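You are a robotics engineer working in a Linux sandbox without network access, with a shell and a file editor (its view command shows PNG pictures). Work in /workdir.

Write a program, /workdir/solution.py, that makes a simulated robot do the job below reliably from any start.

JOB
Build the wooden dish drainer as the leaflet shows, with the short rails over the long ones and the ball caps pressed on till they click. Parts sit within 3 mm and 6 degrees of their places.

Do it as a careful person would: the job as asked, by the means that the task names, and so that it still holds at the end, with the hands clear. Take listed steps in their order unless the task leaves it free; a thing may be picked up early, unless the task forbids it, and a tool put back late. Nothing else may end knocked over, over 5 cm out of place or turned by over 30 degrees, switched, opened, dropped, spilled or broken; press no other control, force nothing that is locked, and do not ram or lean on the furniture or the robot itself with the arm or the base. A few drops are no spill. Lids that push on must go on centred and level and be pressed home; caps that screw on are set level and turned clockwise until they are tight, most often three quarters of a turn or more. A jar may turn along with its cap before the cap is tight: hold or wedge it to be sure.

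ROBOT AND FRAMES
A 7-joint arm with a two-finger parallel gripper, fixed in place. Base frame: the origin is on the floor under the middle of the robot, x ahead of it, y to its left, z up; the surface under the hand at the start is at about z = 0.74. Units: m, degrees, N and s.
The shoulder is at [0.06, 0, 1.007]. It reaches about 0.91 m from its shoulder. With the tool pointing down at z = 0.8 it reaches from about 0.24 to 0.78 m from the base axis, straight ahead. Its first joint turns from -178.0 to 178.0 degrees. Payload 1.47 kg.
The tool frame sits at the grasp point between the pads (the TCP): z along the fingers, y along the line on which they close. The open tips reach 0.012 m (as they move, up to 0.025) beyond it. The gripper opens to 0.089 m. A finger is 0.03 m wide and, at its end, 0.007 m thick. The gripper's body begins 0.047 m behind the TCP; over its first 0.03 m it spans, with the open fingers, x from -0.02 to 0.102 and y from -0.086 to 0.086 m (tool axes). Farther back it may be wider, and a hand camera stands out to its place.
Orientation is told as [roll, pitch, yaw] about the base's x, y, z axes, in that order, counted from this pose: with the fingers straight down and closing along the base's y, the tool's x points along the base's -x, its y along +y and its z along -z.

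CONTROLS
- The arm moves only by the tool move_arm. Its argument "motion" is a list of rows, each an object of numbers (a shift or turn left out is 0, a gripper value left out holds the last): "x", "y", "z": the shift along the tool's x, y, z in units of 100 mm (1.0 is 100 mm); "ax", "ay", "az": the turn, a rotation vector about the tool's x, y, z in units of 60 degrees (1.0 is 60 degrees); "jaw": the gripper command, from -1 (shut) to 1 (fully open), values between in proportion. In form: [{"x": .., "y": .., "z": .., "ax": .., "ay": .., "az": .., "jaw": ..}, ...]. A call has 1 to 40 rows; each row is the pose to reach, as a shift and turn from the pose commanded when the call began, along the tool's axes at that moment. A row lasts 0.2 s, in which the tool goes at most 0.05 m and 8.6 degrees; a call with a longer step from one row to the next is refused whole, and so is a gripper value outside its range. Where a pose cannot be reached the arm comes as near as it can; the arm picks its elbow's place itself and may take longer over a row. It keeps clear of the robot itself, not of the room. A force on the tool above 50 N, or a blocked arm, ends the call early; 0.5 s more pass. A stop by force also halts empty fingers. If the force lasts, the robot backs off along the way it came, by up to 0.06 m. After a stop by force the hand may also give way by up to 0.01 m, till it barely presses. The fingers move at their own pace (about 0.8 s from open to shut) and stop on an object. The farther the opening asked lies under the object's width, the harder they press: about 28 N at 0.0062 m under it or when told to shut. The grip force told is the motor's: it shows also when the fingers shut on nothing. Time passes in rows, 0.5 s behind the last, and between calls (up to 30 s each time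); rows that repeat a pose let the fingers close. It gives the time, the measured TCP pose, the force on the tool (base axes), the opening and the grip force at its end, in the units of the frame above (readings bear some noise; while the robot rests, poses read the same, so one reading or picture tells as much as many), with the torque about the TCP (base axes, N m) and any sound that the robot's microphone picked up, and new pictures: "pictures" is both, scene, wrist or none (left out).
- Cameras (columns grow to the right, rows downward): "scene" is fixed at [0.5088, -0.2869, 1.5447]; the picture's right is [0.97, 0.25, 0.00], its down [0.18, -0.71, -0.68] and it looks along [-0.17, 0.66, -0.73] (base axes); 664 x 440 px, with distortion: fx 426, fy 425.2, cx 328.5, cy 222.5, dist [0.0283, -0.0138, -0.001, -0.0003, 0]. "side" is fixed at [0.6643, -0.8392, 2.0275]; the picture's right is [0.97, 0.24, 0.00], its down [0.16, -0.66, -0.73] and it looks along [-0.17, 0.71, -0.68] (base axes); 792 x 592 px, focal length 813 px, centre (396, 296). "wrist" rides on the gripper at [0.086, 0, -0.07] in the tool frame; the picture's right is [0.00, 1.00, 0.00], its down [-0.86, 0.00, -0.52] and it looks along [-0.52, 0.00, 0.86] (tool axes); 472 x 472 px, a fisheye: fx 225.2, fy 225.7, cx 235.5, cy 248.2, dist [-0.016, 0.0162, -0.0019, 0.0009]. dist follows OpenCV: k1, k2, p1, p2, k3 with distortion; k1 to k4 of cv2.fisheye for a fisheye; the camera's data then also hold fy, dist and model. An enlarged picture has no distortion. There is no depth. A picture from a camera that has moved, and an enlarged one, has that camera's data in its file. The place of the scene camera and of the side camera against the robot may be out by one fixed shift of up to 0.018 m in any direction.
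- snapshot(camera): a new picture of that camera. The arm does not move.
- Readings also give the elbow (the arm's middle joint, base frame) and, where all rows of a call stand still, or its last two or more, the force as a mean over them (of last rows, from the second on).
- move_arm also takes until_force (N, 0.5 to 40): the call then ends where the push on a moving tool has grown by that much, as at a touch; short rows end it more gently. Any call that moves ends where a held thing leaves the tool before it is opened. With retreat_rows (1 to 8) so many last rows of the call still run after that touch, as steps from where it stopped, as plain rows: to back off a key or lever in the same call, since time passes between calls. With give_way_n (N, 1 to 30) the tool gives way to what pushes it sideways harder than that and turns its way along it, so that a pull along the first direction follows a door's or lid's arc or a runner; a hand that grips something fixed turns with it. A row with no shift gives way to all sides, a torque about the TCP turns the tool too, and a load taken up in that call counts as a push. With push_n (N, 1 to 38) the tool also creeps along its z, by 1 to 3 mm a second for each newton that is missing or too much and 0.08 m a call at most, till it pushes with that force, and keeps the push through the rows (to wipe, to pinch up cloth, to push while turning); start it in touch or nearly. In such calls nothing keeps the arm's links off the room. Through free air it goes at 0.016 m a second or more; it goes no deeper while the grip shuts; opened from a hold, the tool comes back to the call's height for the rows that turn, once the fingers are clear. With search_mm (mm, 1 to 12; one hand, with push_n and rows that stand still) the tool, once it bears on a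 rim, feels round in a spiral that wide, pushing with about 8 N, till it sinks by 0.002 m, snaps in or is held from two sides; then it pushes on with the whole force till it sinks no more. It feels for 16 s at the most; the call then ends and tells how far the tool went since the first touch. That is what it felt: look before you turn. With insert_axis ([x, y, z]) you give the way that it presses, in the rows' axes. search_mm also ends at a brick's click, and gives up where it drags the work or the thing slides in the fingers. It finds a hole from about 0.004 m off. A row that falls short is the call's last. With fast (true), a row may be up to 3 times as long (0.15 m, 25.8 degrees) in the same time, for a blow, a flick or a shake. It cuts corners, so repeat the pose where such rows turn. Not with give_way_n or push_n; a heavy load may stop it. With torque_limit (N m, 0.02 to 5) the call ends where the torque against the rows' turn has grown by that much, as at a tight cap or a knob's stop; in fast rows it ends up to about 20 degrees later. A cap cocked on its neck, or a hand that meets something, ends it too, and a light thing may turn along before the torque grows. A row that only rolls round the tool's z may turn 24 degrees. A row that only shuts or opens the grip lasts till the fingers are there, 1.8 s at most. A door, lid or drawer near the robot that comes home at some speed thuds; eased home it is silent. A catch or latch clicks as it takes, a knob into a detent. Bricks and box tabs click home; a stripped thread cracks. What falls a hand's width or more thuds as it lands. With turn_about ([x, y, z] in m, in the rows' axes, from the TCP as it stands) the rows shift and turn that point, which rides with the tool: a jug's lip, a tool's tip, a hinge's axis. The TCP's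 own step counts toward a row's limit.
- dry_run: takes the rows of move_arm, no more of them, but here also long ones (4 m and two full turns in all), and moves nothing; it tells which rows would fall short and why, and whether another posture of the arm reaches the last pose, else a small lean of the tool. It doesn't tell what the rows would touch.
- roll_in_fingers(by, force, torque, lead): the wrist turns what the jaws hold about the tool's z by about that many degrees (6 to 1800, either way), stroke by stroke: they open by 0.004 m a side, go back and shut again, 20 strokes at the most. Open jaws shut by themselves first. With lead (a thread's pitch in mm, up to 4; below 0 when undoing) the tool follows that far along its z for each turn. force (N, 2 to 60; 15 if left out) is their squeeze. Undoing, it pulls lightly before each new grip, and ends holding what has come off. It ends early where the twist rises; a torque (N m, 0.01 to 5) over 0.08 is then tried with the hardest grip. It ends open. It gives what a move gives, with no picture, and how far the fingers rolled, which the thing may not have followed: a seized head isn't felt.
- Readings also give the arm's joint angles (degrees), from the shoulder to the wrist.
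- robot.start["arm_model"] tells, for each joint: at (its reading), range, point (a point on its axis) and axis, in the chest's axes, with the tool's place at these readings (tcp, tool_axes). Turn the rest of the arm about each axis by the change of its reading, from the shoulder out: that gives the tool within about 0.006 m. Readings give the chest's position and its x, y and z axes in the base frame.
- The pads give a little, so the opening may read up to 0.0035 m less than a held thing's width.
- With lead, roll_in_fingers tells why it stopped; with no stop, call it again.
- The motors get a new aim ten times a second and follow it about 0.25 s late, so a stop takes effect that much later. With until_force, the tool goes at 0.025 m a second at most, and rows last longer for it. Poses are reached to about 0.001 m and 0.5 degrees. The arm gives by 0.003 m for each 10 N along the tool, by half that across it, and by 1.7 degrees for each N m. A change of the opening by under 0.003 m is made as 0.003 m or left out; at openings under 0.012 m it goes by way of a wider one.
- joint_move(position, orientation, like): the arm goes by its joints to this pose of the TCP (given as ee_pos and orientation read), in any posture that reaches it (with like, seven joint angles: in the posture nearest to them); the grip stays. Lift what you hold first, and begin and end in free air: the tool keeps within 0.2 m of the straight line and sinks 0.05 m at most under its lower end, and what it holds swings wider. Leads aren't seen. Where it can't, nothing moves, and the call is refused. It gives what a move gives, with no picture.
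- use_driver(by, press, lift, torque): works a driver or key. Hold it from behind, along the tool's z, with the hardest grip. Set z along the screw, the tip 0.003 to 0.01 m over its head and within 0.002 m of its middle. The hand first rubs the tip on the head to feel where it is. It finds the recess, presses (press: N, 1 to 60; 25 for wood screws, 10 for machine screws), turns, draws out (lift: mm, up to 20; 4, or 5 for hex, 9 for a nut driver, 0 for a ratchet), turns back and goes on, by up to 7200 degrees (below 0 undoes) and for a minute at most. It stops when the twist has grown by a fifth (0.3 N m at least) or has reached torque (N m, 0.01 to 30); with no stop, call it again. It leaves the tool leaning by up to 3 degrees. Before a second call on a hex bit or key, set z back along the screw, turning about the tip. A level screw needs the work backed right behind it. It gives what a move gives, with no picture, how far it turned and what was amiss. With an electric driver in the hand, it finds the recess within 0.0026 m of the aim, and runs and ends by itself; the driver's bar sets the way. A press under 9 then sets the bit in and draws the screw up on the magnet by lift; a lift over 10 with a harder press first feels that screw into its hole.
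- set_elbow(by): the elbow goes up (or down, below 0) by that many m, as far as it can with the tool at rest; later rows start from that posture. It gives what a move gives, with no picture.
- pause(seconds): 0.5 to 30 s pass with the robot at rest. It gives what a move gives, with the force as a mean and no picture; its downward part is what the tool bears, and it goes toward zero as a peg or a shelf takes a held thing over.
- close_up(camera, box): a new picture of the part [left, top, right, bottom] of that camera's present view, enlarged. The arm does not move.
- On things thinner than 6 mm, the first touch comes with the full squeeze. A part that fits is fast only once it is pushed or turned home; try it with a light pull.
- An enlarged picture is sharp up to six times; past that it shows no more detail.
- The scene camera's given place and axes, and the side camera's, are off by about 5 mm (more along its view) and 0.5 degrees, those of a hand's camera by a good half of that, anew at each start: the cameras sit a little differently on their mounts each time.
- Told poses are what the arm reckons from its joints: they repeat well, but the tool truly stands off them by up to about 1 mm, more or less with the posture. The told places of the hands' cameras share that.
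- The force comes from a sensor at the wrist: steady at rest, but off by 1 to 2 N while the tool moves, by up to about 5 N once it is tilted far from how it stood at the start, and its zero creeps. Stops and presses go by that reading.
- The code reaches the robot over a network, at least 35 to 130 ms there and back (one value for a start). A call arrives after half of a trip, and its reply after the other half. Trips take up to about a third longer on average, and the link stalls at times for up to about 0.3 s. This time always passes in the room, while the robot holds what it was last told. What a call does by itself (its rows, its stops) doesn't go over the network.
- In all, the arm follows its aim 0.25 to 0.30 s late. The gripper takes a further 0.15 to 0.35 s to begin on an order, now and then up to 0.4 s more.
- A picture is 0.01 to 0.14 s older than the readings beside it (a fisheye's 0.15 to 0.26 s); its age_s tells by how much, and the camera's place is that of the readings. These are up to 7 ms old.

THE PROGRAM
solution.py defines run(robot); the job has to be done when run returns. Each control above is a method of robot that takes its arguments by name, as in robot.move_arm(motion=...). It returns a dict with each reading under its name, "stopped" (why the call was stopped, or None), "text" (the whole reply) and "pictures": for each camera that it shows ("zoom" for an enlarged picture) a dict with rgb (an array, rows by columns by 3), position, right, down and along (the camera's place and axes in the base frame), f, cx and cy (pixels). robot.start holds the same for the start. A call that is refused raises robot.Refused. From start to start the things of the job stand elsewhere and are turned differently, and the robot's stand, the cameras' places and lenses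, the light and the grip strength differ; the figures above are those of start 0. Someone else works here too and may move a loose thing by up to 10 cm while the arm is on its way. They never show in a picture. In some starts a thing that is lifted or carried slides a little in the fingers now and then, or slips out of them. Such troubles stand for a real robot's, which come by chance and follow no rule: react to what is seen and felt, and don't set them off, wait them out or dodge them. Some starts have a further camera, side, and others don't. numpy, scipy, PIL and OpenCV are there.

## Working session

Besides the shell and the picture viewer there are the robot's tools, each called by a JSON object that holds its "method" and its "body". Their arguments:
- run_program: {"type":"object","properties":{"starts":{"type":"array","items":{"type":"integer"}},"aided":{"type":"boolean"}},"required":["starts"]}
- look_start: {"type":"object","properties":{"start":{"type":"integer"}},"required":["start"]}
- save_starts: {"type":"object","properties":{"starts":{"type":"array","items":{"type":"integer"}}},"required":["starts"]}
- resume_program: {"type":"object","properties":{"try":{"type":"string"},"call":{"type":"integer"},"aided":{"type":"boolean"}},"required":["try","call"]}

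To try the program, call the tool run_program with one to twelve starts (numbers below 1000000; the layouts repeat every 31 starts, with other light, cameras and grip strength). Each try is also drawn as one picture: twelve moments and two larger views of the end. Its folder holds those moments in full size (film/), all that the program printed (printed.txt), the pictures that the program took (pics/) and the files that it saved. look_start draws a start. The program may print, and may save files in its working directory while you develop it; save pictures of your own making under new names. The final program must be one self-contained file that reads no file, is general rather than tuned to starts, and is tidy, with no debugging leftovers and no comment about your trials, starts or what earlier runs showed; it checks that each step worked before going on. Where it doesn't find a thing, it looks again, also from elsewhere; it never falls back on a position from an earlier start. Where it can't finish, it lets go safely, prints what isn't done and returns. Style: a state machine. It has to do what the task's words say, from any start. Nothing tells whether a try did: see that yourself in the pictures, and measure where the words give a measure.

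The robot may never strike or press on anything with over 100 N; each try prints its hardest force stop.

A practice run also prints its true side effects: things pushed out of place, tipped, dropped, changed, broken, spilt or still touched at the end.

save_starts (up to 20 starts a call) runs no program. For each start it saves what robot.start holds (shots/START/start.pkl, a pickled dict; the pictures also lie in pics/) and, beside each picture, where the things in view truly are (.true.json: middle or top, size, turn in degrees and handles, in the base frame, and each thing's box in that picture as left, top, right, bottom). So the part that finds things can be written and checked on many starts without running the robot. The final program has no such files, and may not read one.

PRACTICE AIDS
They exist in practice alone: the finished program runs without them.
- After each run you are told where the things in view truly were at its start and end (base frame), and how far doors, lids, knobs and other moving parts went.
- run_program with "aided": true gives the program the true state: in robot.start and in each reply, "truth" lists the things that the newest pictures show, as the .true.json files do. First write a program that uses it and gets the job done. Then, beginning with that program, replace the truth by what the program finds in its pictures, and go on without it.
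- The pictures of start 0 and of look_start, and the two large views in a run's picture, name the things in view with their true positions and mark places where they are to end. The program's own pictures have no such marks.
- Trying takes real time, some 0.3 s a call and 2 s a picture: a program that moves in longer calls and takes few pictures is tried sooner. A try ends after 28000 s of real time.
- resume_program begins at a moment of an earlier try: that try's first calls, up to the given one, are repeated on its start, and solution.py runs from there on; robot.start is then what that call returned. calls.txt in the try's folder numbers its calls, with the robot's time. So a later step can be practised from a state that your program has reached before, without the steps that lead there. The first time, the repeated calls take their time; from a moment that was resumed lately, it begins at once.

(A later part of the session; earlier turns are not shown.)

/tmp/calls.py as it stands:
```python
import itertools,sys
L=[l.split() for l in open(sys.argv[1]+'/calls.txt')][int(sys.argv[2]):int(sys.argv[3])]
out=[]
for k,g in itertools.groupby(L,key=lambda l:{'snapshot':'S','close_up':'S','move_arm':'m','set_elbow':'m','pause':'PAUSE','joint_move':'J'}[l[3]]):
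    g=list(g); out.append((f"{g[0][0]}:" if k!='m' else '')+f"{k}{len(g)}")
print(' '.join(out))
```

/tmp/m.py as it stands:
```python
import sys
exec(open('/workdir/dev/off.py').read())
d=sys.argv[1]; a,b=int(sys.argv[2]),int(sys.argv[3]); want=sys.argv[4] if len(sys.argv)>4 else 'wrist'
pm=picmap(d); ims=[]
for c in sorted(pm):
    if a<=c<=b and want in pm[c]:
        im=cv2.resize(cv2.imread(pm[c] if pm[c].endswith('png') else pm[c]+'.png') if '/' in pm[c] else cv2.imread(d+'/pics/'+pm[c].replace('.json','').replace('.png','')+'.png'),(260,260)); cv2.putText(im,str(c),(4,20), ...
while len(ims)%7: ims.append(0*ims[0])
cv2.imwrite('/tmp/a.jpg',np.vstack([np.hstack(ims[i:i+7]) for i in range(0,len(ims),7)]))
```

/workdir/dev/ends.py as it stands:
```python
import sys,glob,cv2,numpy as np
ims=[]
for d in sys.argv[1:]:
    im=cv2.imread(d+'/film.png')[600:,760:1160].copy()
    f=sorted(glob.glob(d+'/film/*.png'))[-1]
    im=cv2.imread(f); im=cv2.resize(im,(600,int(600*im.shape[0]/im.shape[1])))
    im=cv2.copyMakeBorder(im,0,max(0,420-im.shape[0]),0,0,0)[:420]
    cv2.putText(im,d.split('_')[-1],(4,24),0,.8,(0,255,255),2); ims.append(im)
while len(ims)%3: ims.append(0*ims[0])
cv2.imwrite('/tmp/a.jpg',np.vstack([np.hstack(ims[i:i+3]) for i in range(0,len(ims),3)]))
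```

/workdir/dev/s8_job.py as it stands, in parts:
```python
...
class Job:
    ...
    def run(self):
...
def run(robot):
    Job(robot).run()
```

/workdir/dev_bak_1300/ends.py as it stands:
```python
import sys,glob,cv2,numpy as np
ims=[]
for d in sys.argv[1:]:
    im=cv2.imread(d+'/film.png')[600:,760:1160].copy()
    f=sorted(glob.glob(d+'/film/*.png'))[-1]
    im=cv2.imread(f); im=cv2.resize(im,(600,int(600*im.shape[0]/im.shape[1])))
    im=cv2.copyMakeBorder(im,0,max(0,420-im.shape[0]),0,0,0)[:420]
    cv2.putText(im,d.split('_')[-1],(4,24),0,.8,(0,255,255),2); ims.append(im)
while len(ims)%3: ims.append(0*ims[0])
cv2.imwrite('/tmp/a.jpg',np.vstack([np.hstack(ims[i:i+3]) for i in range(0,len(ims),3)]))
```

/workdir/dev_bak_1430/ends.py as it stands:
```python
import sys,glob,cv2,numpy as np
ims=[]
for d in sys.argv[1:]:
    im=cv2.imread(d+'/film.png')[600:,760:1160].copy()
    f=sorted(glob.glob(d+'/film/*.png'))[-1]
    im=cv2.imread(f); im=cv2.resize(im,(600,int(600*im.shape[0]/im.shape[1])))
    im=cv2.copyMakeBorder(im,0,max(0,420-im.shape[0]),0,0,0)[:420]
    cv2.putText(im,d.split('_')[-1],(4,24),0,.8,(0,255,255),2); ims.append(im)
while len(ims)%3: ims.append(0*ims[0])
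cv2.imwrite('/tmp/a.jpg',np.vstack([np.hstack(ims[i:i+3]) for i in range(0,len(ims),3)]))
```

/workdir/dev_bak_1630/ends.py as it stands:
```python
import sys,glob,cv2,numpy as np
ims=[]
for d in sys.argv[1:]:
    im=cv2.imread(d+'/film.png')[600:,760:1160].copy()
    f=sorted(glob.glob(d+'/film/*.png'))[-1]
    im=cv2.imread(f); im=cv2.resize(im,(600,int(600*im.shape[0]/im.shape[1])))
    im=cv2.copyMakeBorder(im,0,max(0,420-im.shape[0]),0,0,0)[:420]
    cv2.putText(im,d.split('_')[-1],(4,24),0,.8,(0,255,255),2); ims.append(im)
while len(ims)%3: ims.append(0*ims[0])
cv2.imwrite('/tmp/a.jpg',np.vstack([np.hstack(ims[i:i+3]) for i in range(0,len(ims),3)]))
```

View /tmp/a.jpg

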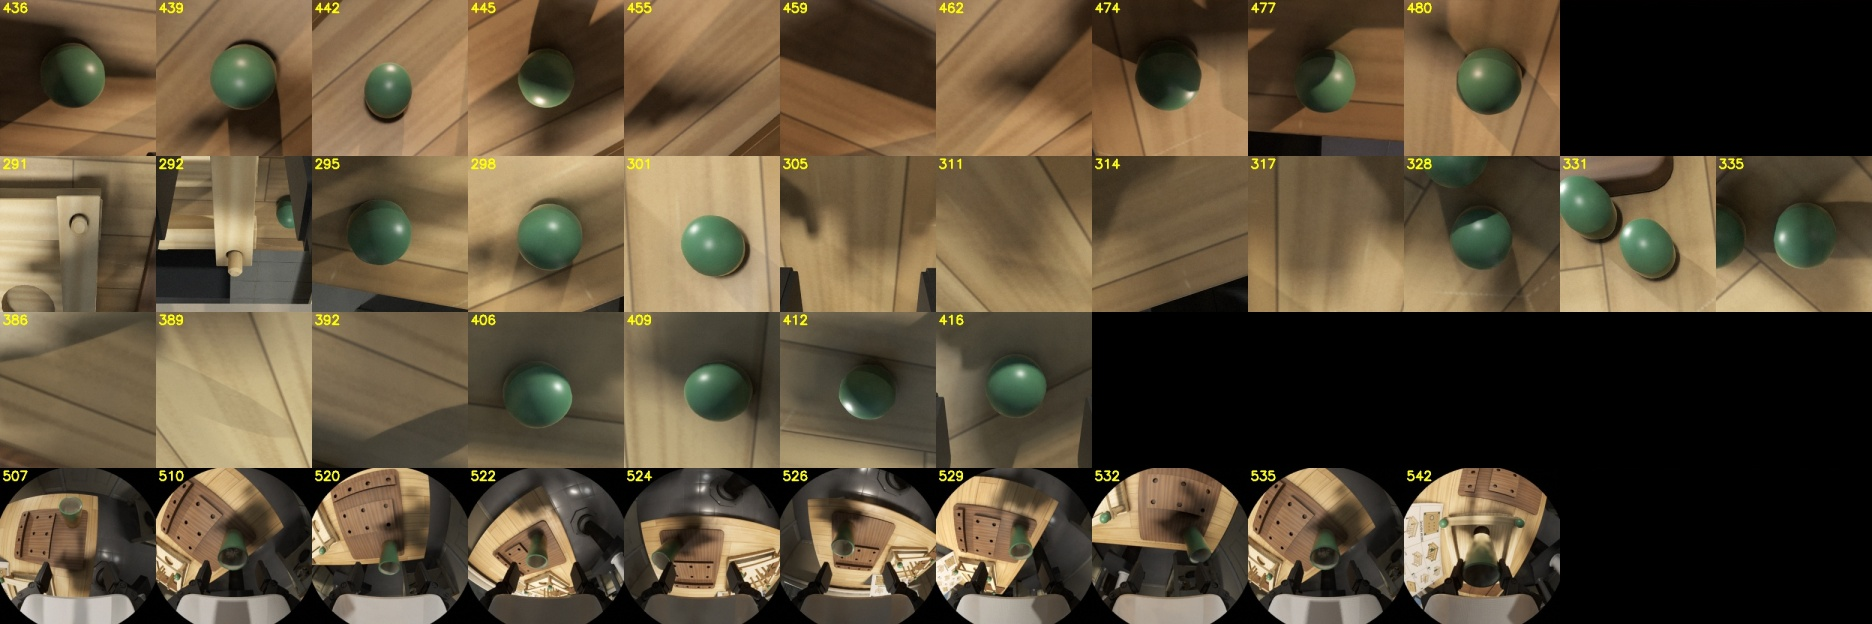

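{"method": "run_program", "body": {"starts": [252,253,254,255,256,257]}}

```text
start 252: the program ran to its end; ended at 994 s after 559 calls; force stops 0; side effects: none; picture: runs/063_start252/film.png
truly, at the start (base frame, m): drilled drainer board middle [0.437, 0.092, 0.752], turned -86.0 degrees; plate peg middle [0.41, -0.145, 0.807], turned -90.0 degrees; plate peg middle [0.41, -0.215, 0.807], turned -90.0 degrees; plate peg middle [0.41, -0.285, 0.807], turned -90.0 degrees; plate peg middle [0.47, -0.145, 0.807], turned -90.0 degrees; plate peg middle [0.47, -0.215, 0.807], turned -90.0 degrees; plate peg middle [0.47, -0.285, 0.807], turned -90.0 degrees; corner post middle [0.55, -0.128, 0.8], turned -90.0 degrees; corner post middle [0.55, -0.186, 0.8], turned -90.0 degrees; corner post middle [0.55, -0.244, 0.8], turned -90.0 degrees; corner post middle [0.55, -0.302, 0.8], turned -90.0 degrees; long rail middle [0.434, 0.522, 0.767], turned -9.0 degrees; short rail middle [0.426, 0.466, 0.767], turned -9.0 degrees; long rail middle [0.417, 0.411, 0.767], turned -9.0 degrees; short rail middle [0.408, 0.356, 0.767], turned -9.0 degrees; cutlery pot middle [0.343, -0.219, 0.807], turned -54.0 degrees
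truly, at the end (base frame, m): drilled drainer board middle [0.437, 0.092, 0.752], turned -85.0 degrees; plate peg middle [0.47, 0.182, 0.801], turned -41.0 degrees; plate peg middle [0.476, 0.095, 0.801], turned -11.0 degrees; plate peg middle [0.393, 0.132, 0.801], turned 5.0 degrees; plate peg middle [0.473, 0.139, 0.801], turned -11.0 degrees; plate peg middle [0.39, 0.176, 0.801], turned -25.0 degrees; plate peg middle [0.397, 0.089, 0.801], turned 4.0 degrees; corner post middle [0.528, 0.231, 0.794], turned 5.0 degrees; corner post middle [0.549, -0.032, 0.794], turned -40.0 degrees; corner post middle [0.325, 0.215, 0.794], turned 95.0 degrees; corner post middle [0.346, -0.048, 0.794], turned -71.0 degrees; long rail middle [0.335, 0.083, 0.815], turned 94.0 degrees; short rail middle [0.447, -0.04, 0.825], turned 4.0 degrees; long rail middle [0.539, 0.1, 0.815], turned -85.0 degrees; short rail middle [0.427, 0.224, 0.825], turned 5.0 degrees; cutlery pot middle [0.443, 0.02, 0.801], turned -95.0 degrees
The dish drainer is built.

start 253: the program ran to its end; ended at 866 s after 489 calls; force stops 0; side effects: none; picture: runs/063_start253/film.png
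truly, at the start (base frame, m): drilled drainer board middle [0.423, 0.454, 0.752], turned -48.0 degrees; plate peg middle [0.569, 0.223, 0.807], turned -45.0 degrees; plate peg middle [0.619, 0.173, 0.807], turned -45.0 degrees; plate peg middle [0.668, 0.124, 0.807], turned -45.0 degrees; plate peg middle [0.612, 0.265, 0.807], turned -45.0 degrees; plate peg middle [0.661, 0.216, 0.807], turned -45.0 degrees; plate peg middle [0.711, 0.166, 0.807], turned -45.0 degrees; corner post middle [0.656, 0.334, 0.8], turned -45.0 degrees; corner post middle [0.697, 0.293, 0.8], turned -45.0 degrees; corner post middle [0.738, 0.252, 0.8], turned -45.0 degrees; corner post middle [0.779, 0.211, 0.8], turned -45.0 degrees; long rail middle [0.125, 0.752, 0.767], turned 43.0 degrees; short rail middle [0.163, 0.712, 0.767], turned 43.0 degrees; long rail middle [0.201, 0.671, 0.767], turned 43.0 degrees; short rail middle [0.24, 0.63, 0.767], turned 43.0 degrees; cutlery pot middle [0.584, 0.085, 0.807], turned 114.0 degrees
truly, at the end (base frame, m): drilled drainer board middle [0.423, 0.454, 0.752], turned -48.0 degrees; plate peg middle [0.423, 0.513, 0.801], turned 27.0 degrees; plate peg middle [0.335, 0.493, 0.801], turned -18.0 degrees; plate peg middle [0.394, 0.428, 0.801], turned 42.0 degrees; plate peg middle [0.394, 0.546, 0.801], turned -18.0 degrees; plate peg middle [0.453, 0.481, 0.801], turned 42.0 degrees; plate peg middle [0.364, 0.46, 0.801], turned 42.0 degrees; corner post middle [0.411, 0.621, 0.794], turned 42.0 degrees; corner post middle [0.588, 0.425, 0.794], turned 29.0 degrees; corner post middle [0.259, 0.484, 0.794], turned 12.0 degrees; corner post middle [0.436, 0.288, 0.794], turned 43.0 degrees; long rail middle [0.347, 0.386, 0.815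], turned 132.0 degrees; short rail middle [0.512, 0.357, 0.825], turned 42.0 degrees; long rail middle [0.499, 0.524, 0.815], turned 132.0 degrees; short rail middle [0.335, 0.553, 0.825], turned 42.0 degrees; cutlery pot middle [0.471, 0.401, 0.801], turned -129.0 degrees
The dish drainer is built.

start 254: the program ran to its end; ended at 829 s after 474 calls; force stops 0; side effects: none; picture: runs/063_start254/film.png
truly, at the start (base frame, m): drilled drainer board middle [0.421, 0.445, 0.752], turned -43.0 degrees; plate peg middle [0.569, 0.223, 0.807], turned -45.0 degrees; plate peg middle [0.619, 0.173, 0.807], turned -45.0 degrees; plate peg middle [0.668, 0.124, 0.807], turned -45.0 degrees; plate peg middle [0.612, 0.265, 0.807], turned -45.0 degrees; plate peg middle [0.661, 0.216, 0.807], turned -45.0 degrees; plate peg middle [0.711, 0.166, 0.807], turned -45.0 degrees; corner post middle [0.656, 0.334, 0.8], turned -45.0 degrees; corner post middle [0.697, 0.293, 0.8], turned -45.0 degrees; corner post middle [0.738, 0.252, 0.8], turned -45.0 degrees; corner post middle [0.779, 0.211, 0.8], turned -45.0 degrees; long rail middle [0.122, 0.734, 0.767], turned 36.0 degrees; short rail middle [0.155, 0.689, 0.767], turned 36.0 degrees; long rail middle [0.188, 0.644, 0.767], turned 36.0 degrees; short rail middle [0.221, 0.598, 0.767], turned 36.0 degrees; cutlery pot middle [0.578, 0.08, 0.807], turned -171.0 degrees
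truly, at the end (base frame, m): drilled drainer board middle [0.421, 0.445, 0.752], turned -43.0 degrees; plate peg middle [0.416, 0.504, 0.801], turned 32.0 degrees; plate peg middle [0.33, 0.475, 0.801], turned 2.0 degrees; plate peg middle [0.394, 0.415, 0.801], turned 47.0 degrees; plate peg middle [0.384, 0.534, 0.801], turned -13.0 degrees; plate peg middle [0.448, 0.474, 0.801], turned -73.0 degrees; plate peg middle [0.362, 0.445, 0.801], turned 48.0 degrees; corner post middle [0.394, 0.609, 0.794], turned 47.0 degrees; corner post middle [0.588, 0.43, 0.794], turned 17.0 degrees; corner post middle [0.255, 0.459, 0.794], turned 17.0 degrees; corner post middle [0.449, 0.28, 0.794], turned -87.0 degrees; long rail middle [0.352, 0.37, 0.815], turned 137.0 degrees; short rail middle [0.519, 0.355, 0.825], turned 47.0 degrees; long rail middle [0.491, 0.52, 0.815], turned 137.0 degrees; short rail middle [0.325, 0.534, 0.825], turned 47.0 degrees; cutlery pot middle [0.475, 0.395, 0.801], turned -159.0 degrees
The dish drainer is built.

start 255: the program ran to its end; ended at 947 s after 523 calls; force stops 0; side effects: none; picture: runs/063_start255/film.png
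truly, at the start (base frame, m): drilled drainer board middle [0.474, 0.413, 0.752], turned -49.0 degrees; plate peg middle [0.605, 0.187, 0.807], turned -45.0 degrees; plate peg middle [0.654, 0.138, 0.807], turned -45.0 degrees; plate peg middle [0.704, 0.088, 0.807], turned -45.0 degrees; plate peg middle [0.647, 0.23, 0.807], turned -45.0 degrees; plate peg middle [0.697, 0.18, 0.807], turned -45.0 degrees; plate peg middle [0.746, 0.131, 0.807], turned -45.0 degrees; corner post middle [0.692, 0.298, 0.8], turned -45.0 degrees; corner post middle [0.733, 0.257, 0.8], turned -45.0 degrees; corner post middle [0.774, 0.216, 0.8], turned -45.0 degrees; corner post middle [0.815, 0.175, 0.8], turned -45.0 degrees; long rail middle [0.17, 0.682, 0.767], turned 41.0 degrees; short rail middle [0.207, 0.64, 0.767], turned 41.0 degrees; long rail middle [0.243, 0.597, 0.767], turned 41.0 degrees; short rail middle [0.28, 0.555, 0.767], turned 41.0 degrees; cutlery pot middle [0.633, 0.032, 0.807], turned -45.0 degrees
truly, at the end (base frame, m): drilled drainer board middle [0.474, 0.413, 0.752], turned -49.0 degrees; plate peg middle [0.476, 0.472, 0.801], turned 41.0 degrees; plate peg middle [0.386, 0.453, 0.801], turned -4.0 degrees; plate peg middle [0.444, 0.387, 0.801], turned 41.0 degrees; plate peg middle [0.447, 0.506, 0.801], turned -4.0 degrees; plate peg middle [0.504, 0.439, 0.801], turned 41.0 degrees; plate peg middle [0.415, 0.42, 0.801], turned 56.0 degrees; corner post middle [0.465, 0.58, 0.794], turned 72.0 degrees; corner post middle [0.638, 0.38, 0.794], turned -4.0 degrees; corner post middle [0.311, 0.447, 0.794], turned -49.0 degrees; corner post middle [0.483, 0.246, 0.794], turned -94.0 degrees; long rail middle [0.397, 0.347, 0.815],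 turned 131.0 degrees; short rail middle [0.56, 0.313, 0.825], turned 41.0 degrees; long rail middle [0.552, 0.48, 0.815], turned -49.0 degrees; short rail middle [0.388, 0.513, 0.825], turned 41.0 degrees; cutlery pot middle [0.52, 0.358, 0.801], turned -95.0 degrees
The dish drainer is built.

start 256: the program ran to its end; ended at 989 s after 532 calls; force stops 0; side effects: none; picture: runs/063_start256/film.png
truly, at the start (base frame, m): drilled drainer board middle [0.38, 0.507, 0.752], turned -38.0 degrees; plate peg middle [0.499, 0.293, 0.807], turned -45.0 degrees; plate peg middle [0.548, 0.244, 0.807], turned -45.0 degrees; plate peg middle [0.598, 0.194, 0.807], turned -45.0 degrees; plate peg middle [0.541, 0.336, 0.807], turned -45.0 degrees; plate peg middle [0.59, 0.286, 0.807], turned -45.0 degrees; plate peg middle [0.64, 0.237, 0.807], turned -45.0 degrees; corner post middle [0.586, 0.404, 0.8], turned -45.0 degrees; corner post middle [0.627, 0.363, 0.8], turned -45.0 degrees; corner post middle [0.668, 0.322, 0.8], turned -45.0 degrees; corner post middle [0.709, 0.281, 0.8], turned -45.0 degrees; long rail middle [0.041, 0.748, 0.767], turned 46.0 degrees; short rail middle [0.081, 0.709, 0.767], turned 46.0 degrees; long rail middle [0.121, 0.669, 0.767], turned 46.0 degrees; short rail middle [0.161, 0.63, 0.767], turned 46.0 degrees; cutlery pot middle [0.543, 0.164, 0.807], turned -77.0 degrees
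truly, at the end (base frame, m): drilled drainer board middle [0.38, 0.507, 0.752], turned -38.0 degrees; plate peg middle [0.37, 0.566, 0.801], turned 38.0 degrees; plate peg middle [0.286, 0.53, 0.801], turned -53.0 degrees; plate peg middle [0.356, 0.476, 0.801], turned 37.0 degrees; plate peg middle [0.336, 0.593, 0.801], turned -8.0 degrees; plate peg middle [0.405, 0.539, 0.801], turned 37.0 degrees; plate peg middle [0.321, 0.503, 0.801], turned 52.0 degrees; corner post middle [0.339, 0.669, 0.794], turned 52.0 degrees; corner post middle [0.547, 0.507, 0.794], turned 83.0 degrees; corner post middle [0.214, 0.509, 0.794], turned 52.0 degrees; corner post middle [0.421, 0.346, 0.794], turned -39.0 degrees; long rail middle [0.317, 0.428, 0.815], turned 142.0 degrees; short rail middle [0.484, 0.426, 0.825], turned 52.0 degrees; long rail middle [0.444, 0.588, 0.815], turned 142.0 degrees; short rail middle [0.277, 0.589, 0.825], turned 52.0 degrees; cutlery pot middle [0.437, 0.463, 0.801], turned -130.0 degrees
The dish drainer is built.

start 257: the program ran to its end; ended at 976 s after 548 calls; force stops 0; side effects: none; picture: runs/063_start257/film.png
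truly, at the start (base frame, m): drilled drainer board middle [0.32, 0.48, 0.752], turned -51.0 degrees; plate peg middle [0.499, 0.293, 0.807], turned -45.0 degrees; plate peg middle [0.548, 0.244, 0.807], turned -45.0 degrees; plate peg middle [0.598, 0.194, 0.807], turned -45.0 degrees; plate peg middle [0.541, 0.336, 0.807], turned -45.0 degrees; plate peg middle [0.59, 0.286, 0.807], turned -45.0 degrees; plate peg middle [0.64, 0.237, 0.807], turned -45.0 degrees; corner post middle [0.586, 0.404, 0.8], turned -45.0 degrees; corner post middle [0.627, 0.363, 0.8], turned -45.0 degrees; corner post middle [0.668, 0.322, 0.8], turned -45.0 degrees; corner post middle [0.709, 0.281, 0.8], turned -45.0 degrees; long rail middle [0.051, 0.762, 0.767], turned 42.0 degrees; short rail middle [0.088, 0.721, 0.767], turned 42.0 degrees; long rail middle [0.125, 0.679, 0.767], turned 42.0 degrees; short rail middle [0.162, 0.637, 0.767], turned 42.0 degrees; cutlery pot middle [0.528, 0.181, 0.807], turned 105.0 degrees
truly, at the end (base frame, m): drilled drainer board middle [0.32, 0.48, 0.752], turned -51.0 degrees; plate peg middle [0.294, 0.574, 0.801], turned -6.0 degrees; plate peg middle [0.351, 0.506, 0.801], turned -6.0 degrees; plate peg middle [0.261, 0.489, 0.801], turned 43.0 degrees; plate peg middle [0.323, 0.54, 0.801], turned 24.0 degrees; plate peg middle [0.233, 0.523, 0.801], turned -8.0 degrees; plate peg middle [0.288, 0.455, 0.801], turned 39.0 degrees; corner post middle [0.315, 0.647, 0.794], turned 55.0 degrees; corner post middle [0.483, 0.443, 0.794], turned 25.0 degrees; corner post middle [0.157, 0.518, 0.794], turned 40.0 degrees; corner post middle [0.325, 0.314, 0.794], turned 38.0 degrees; long rail middle [0.241, 0.416, 0.815], turned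 129.0 degrees; short rail middle [0.404, 0.379, 0.825], turned -141.0 degrees; long rail middle [0.399, 0.546, 0.815], turned 129.0 degrees; short rail middle [0.236, 0.583, 0.825], turned 40.0 degrees; cutlery pot middle [0.365, 0.425, 0.801], turned -141.0 degrees
The dish drainer is built.
```

```bash
cd /workdir; for r in runs/063_start*; do echo $r $(grep pause $r/calls.txt | cut -d' ' -f1); done; python3 dev/ends.py runs/063_start*; ls runs/063_start252 runs/063_start252/film
```

```text
runs/063_start252 481
runs/063_start253
runs/063_start254
runs/063_start255 343 357
runs/063_start256
runs/063_start257 254 459 471
runs/063_start252:
calls.txt
film
film.png
pics
printed.txt
solution.py

runs/063_start252/film:
00_0s.png
01_68s.png
02_95s.png
03_139s.png
04_177s.png
05_250s.png
06_311s.png
07_433s.png
08_538s.png
09_748s.png
10_876s.png
11_994s.png
```

View /tmp/a.jpg

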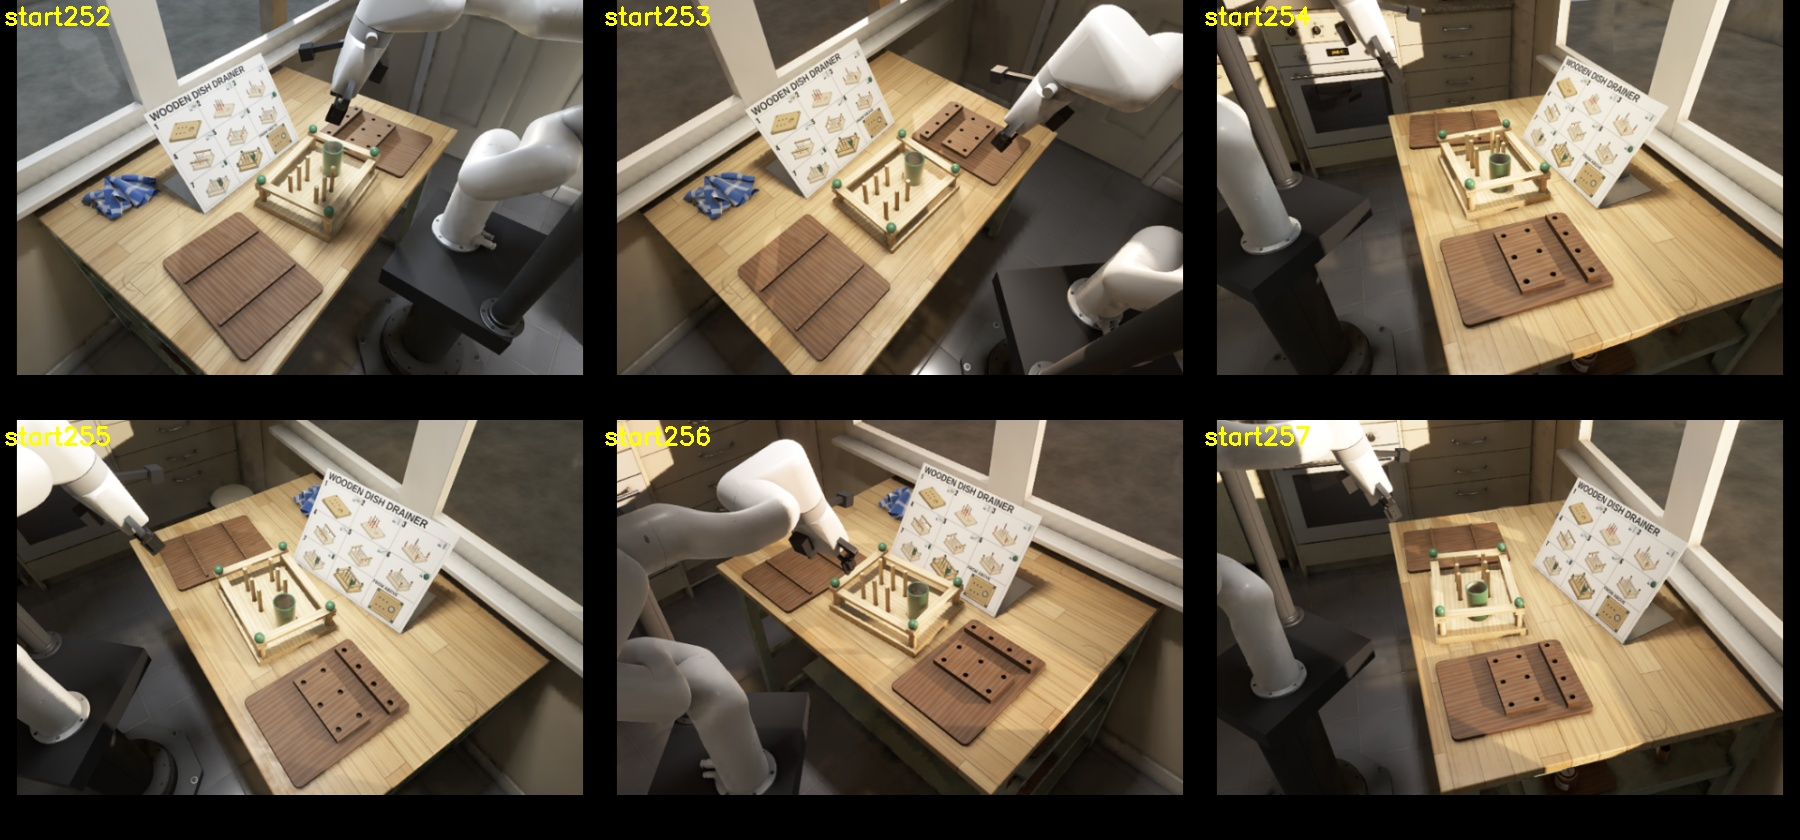

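```bash
cd /workdir; cat > dev/meas3.py <<'E'
import numpy as np,sys
from scipy.optimize import least_squares
# board x y yaw | 6 pegs | 4 posts | long short long short | pot   (mm, as reported)
T={
245:"443 426 -39 434 485 350 450 418 395 400 513 468 458 383 423 405 589 610 423 276 430 482 264 379 348 546 344 508 506 341 509 500 381",
246:"528 9 -88 566 54 484 95 488 7 564 98 567 10 486 51 625 145 635 -119 421 137 431 -127 426 5 533 -123 630 13 522 141 530 -64",
248:"341 489 -40 333 547 248 515 315 458 300 576 367 519 282 487 306 652 508 482 175 496 376 326 275 411 442 404 407 567 240 574 396 442",
249:"412 15 -90 452 103 452 15 372 59 452 59 372 103 372 15 514 148 516 -116 309 146 312 -118 311 14 414 -118 515 16 411 147 412 -57",
250:"526 30 -93 568 72 490 120 486 32 570 116 566 28 488 76 635 156 621 -107 431 167 417 -97 424 36 520 -102 629 25 533 161 522 -42",
251:"470 407 -35 457 465 375 425 447 374 421 491 493 440 411 400 421 567 637 415 303 400 519 248 411 324 578 332 529 491 362 483 529 366",
252:"437 92 -85 470 182 476 95 393 132 473 139 390 176 397 89 528 231 549 -32 325 215 346 -48 335 83 447 -40 539 100 427 224 443 20",
253:"423 454 -48 423 513 335 493 394 428 394 546 453 481 364 460 411 621 588 425 259 484 436 288 347 386 512 357 499 524 335 553 471 401",
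254:"421 445 -43 416 504 330 475 394 415 384 534 448 474 362 445 394 609 588 430 255 459 449 280 352 370 519 355 491 520 325 534 475 395",
255:"474 413 -49 476 472 386 453 444 387 447 506 504 439 415 420 465 580 638 380 311 447 483 246 397 347 560 313 552 480 388 513 520 358",
256:"380 507 -38 370 566 286 530 356 476 336 593 405 539 321 503 339 669 547 507 214 509 421 346 317 428 484 426 444 588 277 589 437 463",
257:"320 480 -51 294 574 351 506 261 489 323 540 233 523 288 455 315 647 483 443 157 518 325 314 241 416 404 379 399 546 236 583 365 425",
}
S=np.array([(x,y) for x in(-88,-44,0) for y in(40,-40)]+[(x,y) for x in(132,-132) for y in(102,-102)]+[(0,102),(0,-102),(132,0),(-132,0),(72,0)],float)
for n,t in T.items():
    v=np.array(t.split(),float); P=v[3:].reshape(-1,2)
    def err(d):
        a=np.radians(v[2]+d[2]); Q=(P-v[:2]-d[:2])@np.array([[np.cos(a),-np.sin(a)],[np.sin(a),np.cos(a)]])
        D=np.linalg.norm(Q[:,None]-S,axis=-1); assert len(set(D.argmin(1)))==15
        return D.min(1)
    d=least_squares(err,[.01,.01,.01],bounds=(-.5,.5)).x   # the board's pose is reported rounded
    print(n,'worst mm: as rounded',err(np.zeros(3)).max().round(1),' within rounding',err(d).max().round(1))
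E
python3 dev/meas3.py; python3 - <<'E'
import subprocess,cv2,numpy as np
rows=[]
for r,a,b,w in (('252',462,510,'zoom'),('255',326,375,'zoom'),('257',236,275,'wrist'),('257',443,490,'zoom')):
    print(r,subprocess.run(['python3','/tmp/calls.py','runs/063_start'+r,str(a),str(b)],capture_output=True,text=True).stdout)
    subprocess.run(['python3','/tmp/m.py','runs/063_start'+r,str(a),str(b),w])
    im=cv2.imread('/tmp/a.jpg'); im=np.hstack([im[i:i+260] for i in range(0,len(im),260)])[:,:260*11]
    im=np.pad(im,((0,0),(0,260*11-im.shape[1]),(0,0))); rows.append(cv2.resize(im,None,fx=.66,fy=.66,interpolation=cv2.INTER_AREA))
cv2.imwrite('/tmp/a.jpg',np.vstack(rows))
E
```

```text
245 worst mm: as rounded 1.3  within rounding 0.9
246 worst mm: as rounded 1.4  within rounding 1.0
248 worst mm: as rounded 0.9  within rounding 0.8
249 worst mm: as rounded 2.2  within rounding 1.1
250 worst mm: as rounded 1.2  within rounding 1.2
251 worst mm: as rounded 1.0  within rounding 0.7
252 worst mm: as rounded 1.8  within rounding 1.0
253 worst mm: as rounded 1.8  within rounding 1.1
254 worst mm: as rounded 1.6  within rounding 0.9
255 worst mm: as rounded 1.4  within rounding 1.2
256 worst mm: as rounded 1.4  within rounding 0.9
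257 worst mm: as rounded 1.8  within rounding 0.9
252 m18 481:PAUSE1 m2 484:S3 m24

255 m5 332:S2 m1 335:S2 m1 338:S2 m1 341:S2 343:PAUSE1 m3 347:S2 m1 350:S2 m3 355:S2 357:PAUSE1 m3 361:S1 m3 365:S1 m2 368:S1 m2 371:S2 m1 374:S2

257 237:S3 m5 245:S3 m6 254:PAUSE1 m2 257:S3 m5 265:S3 m1 269:S3 m4

257 m4 448:S2 m1 451:S2 m1 454:S2 m1 457:S2 459:PAUSE1 m2 462:S2 m2 466:S2 m1 469:S2 471:PAUSE1 m3 475:S1 m1 477:S1 m1 479:S1 m1 481:S2 m1 484:S2 m1 487:S2 m1 490:S1
```

View /tmp/a.jpg

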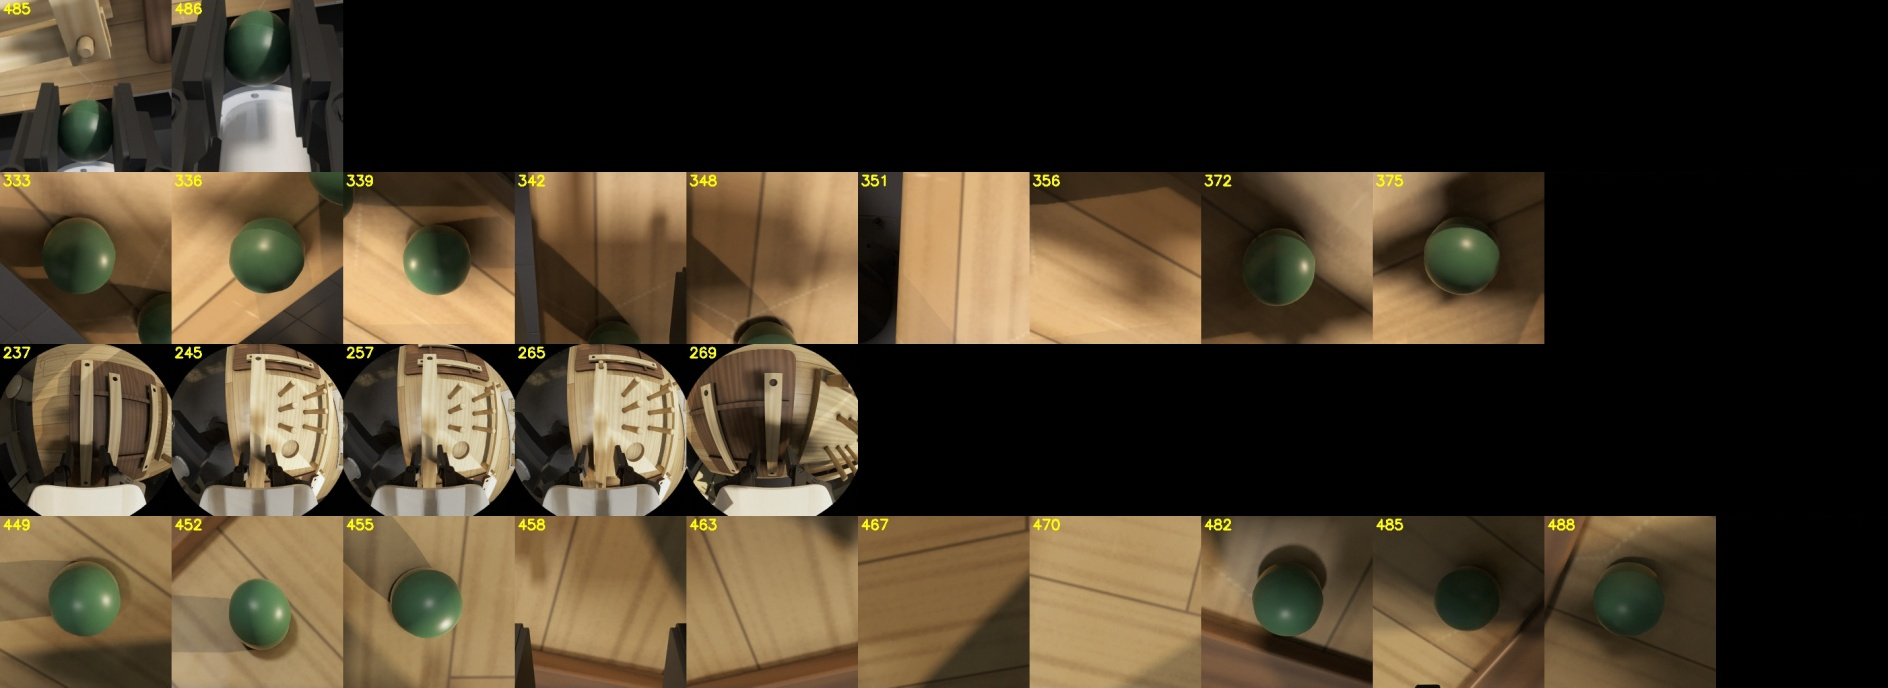

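```bash
cd /workdir; cmp solution.py final_v6.py && echo same
```

```text
same
```

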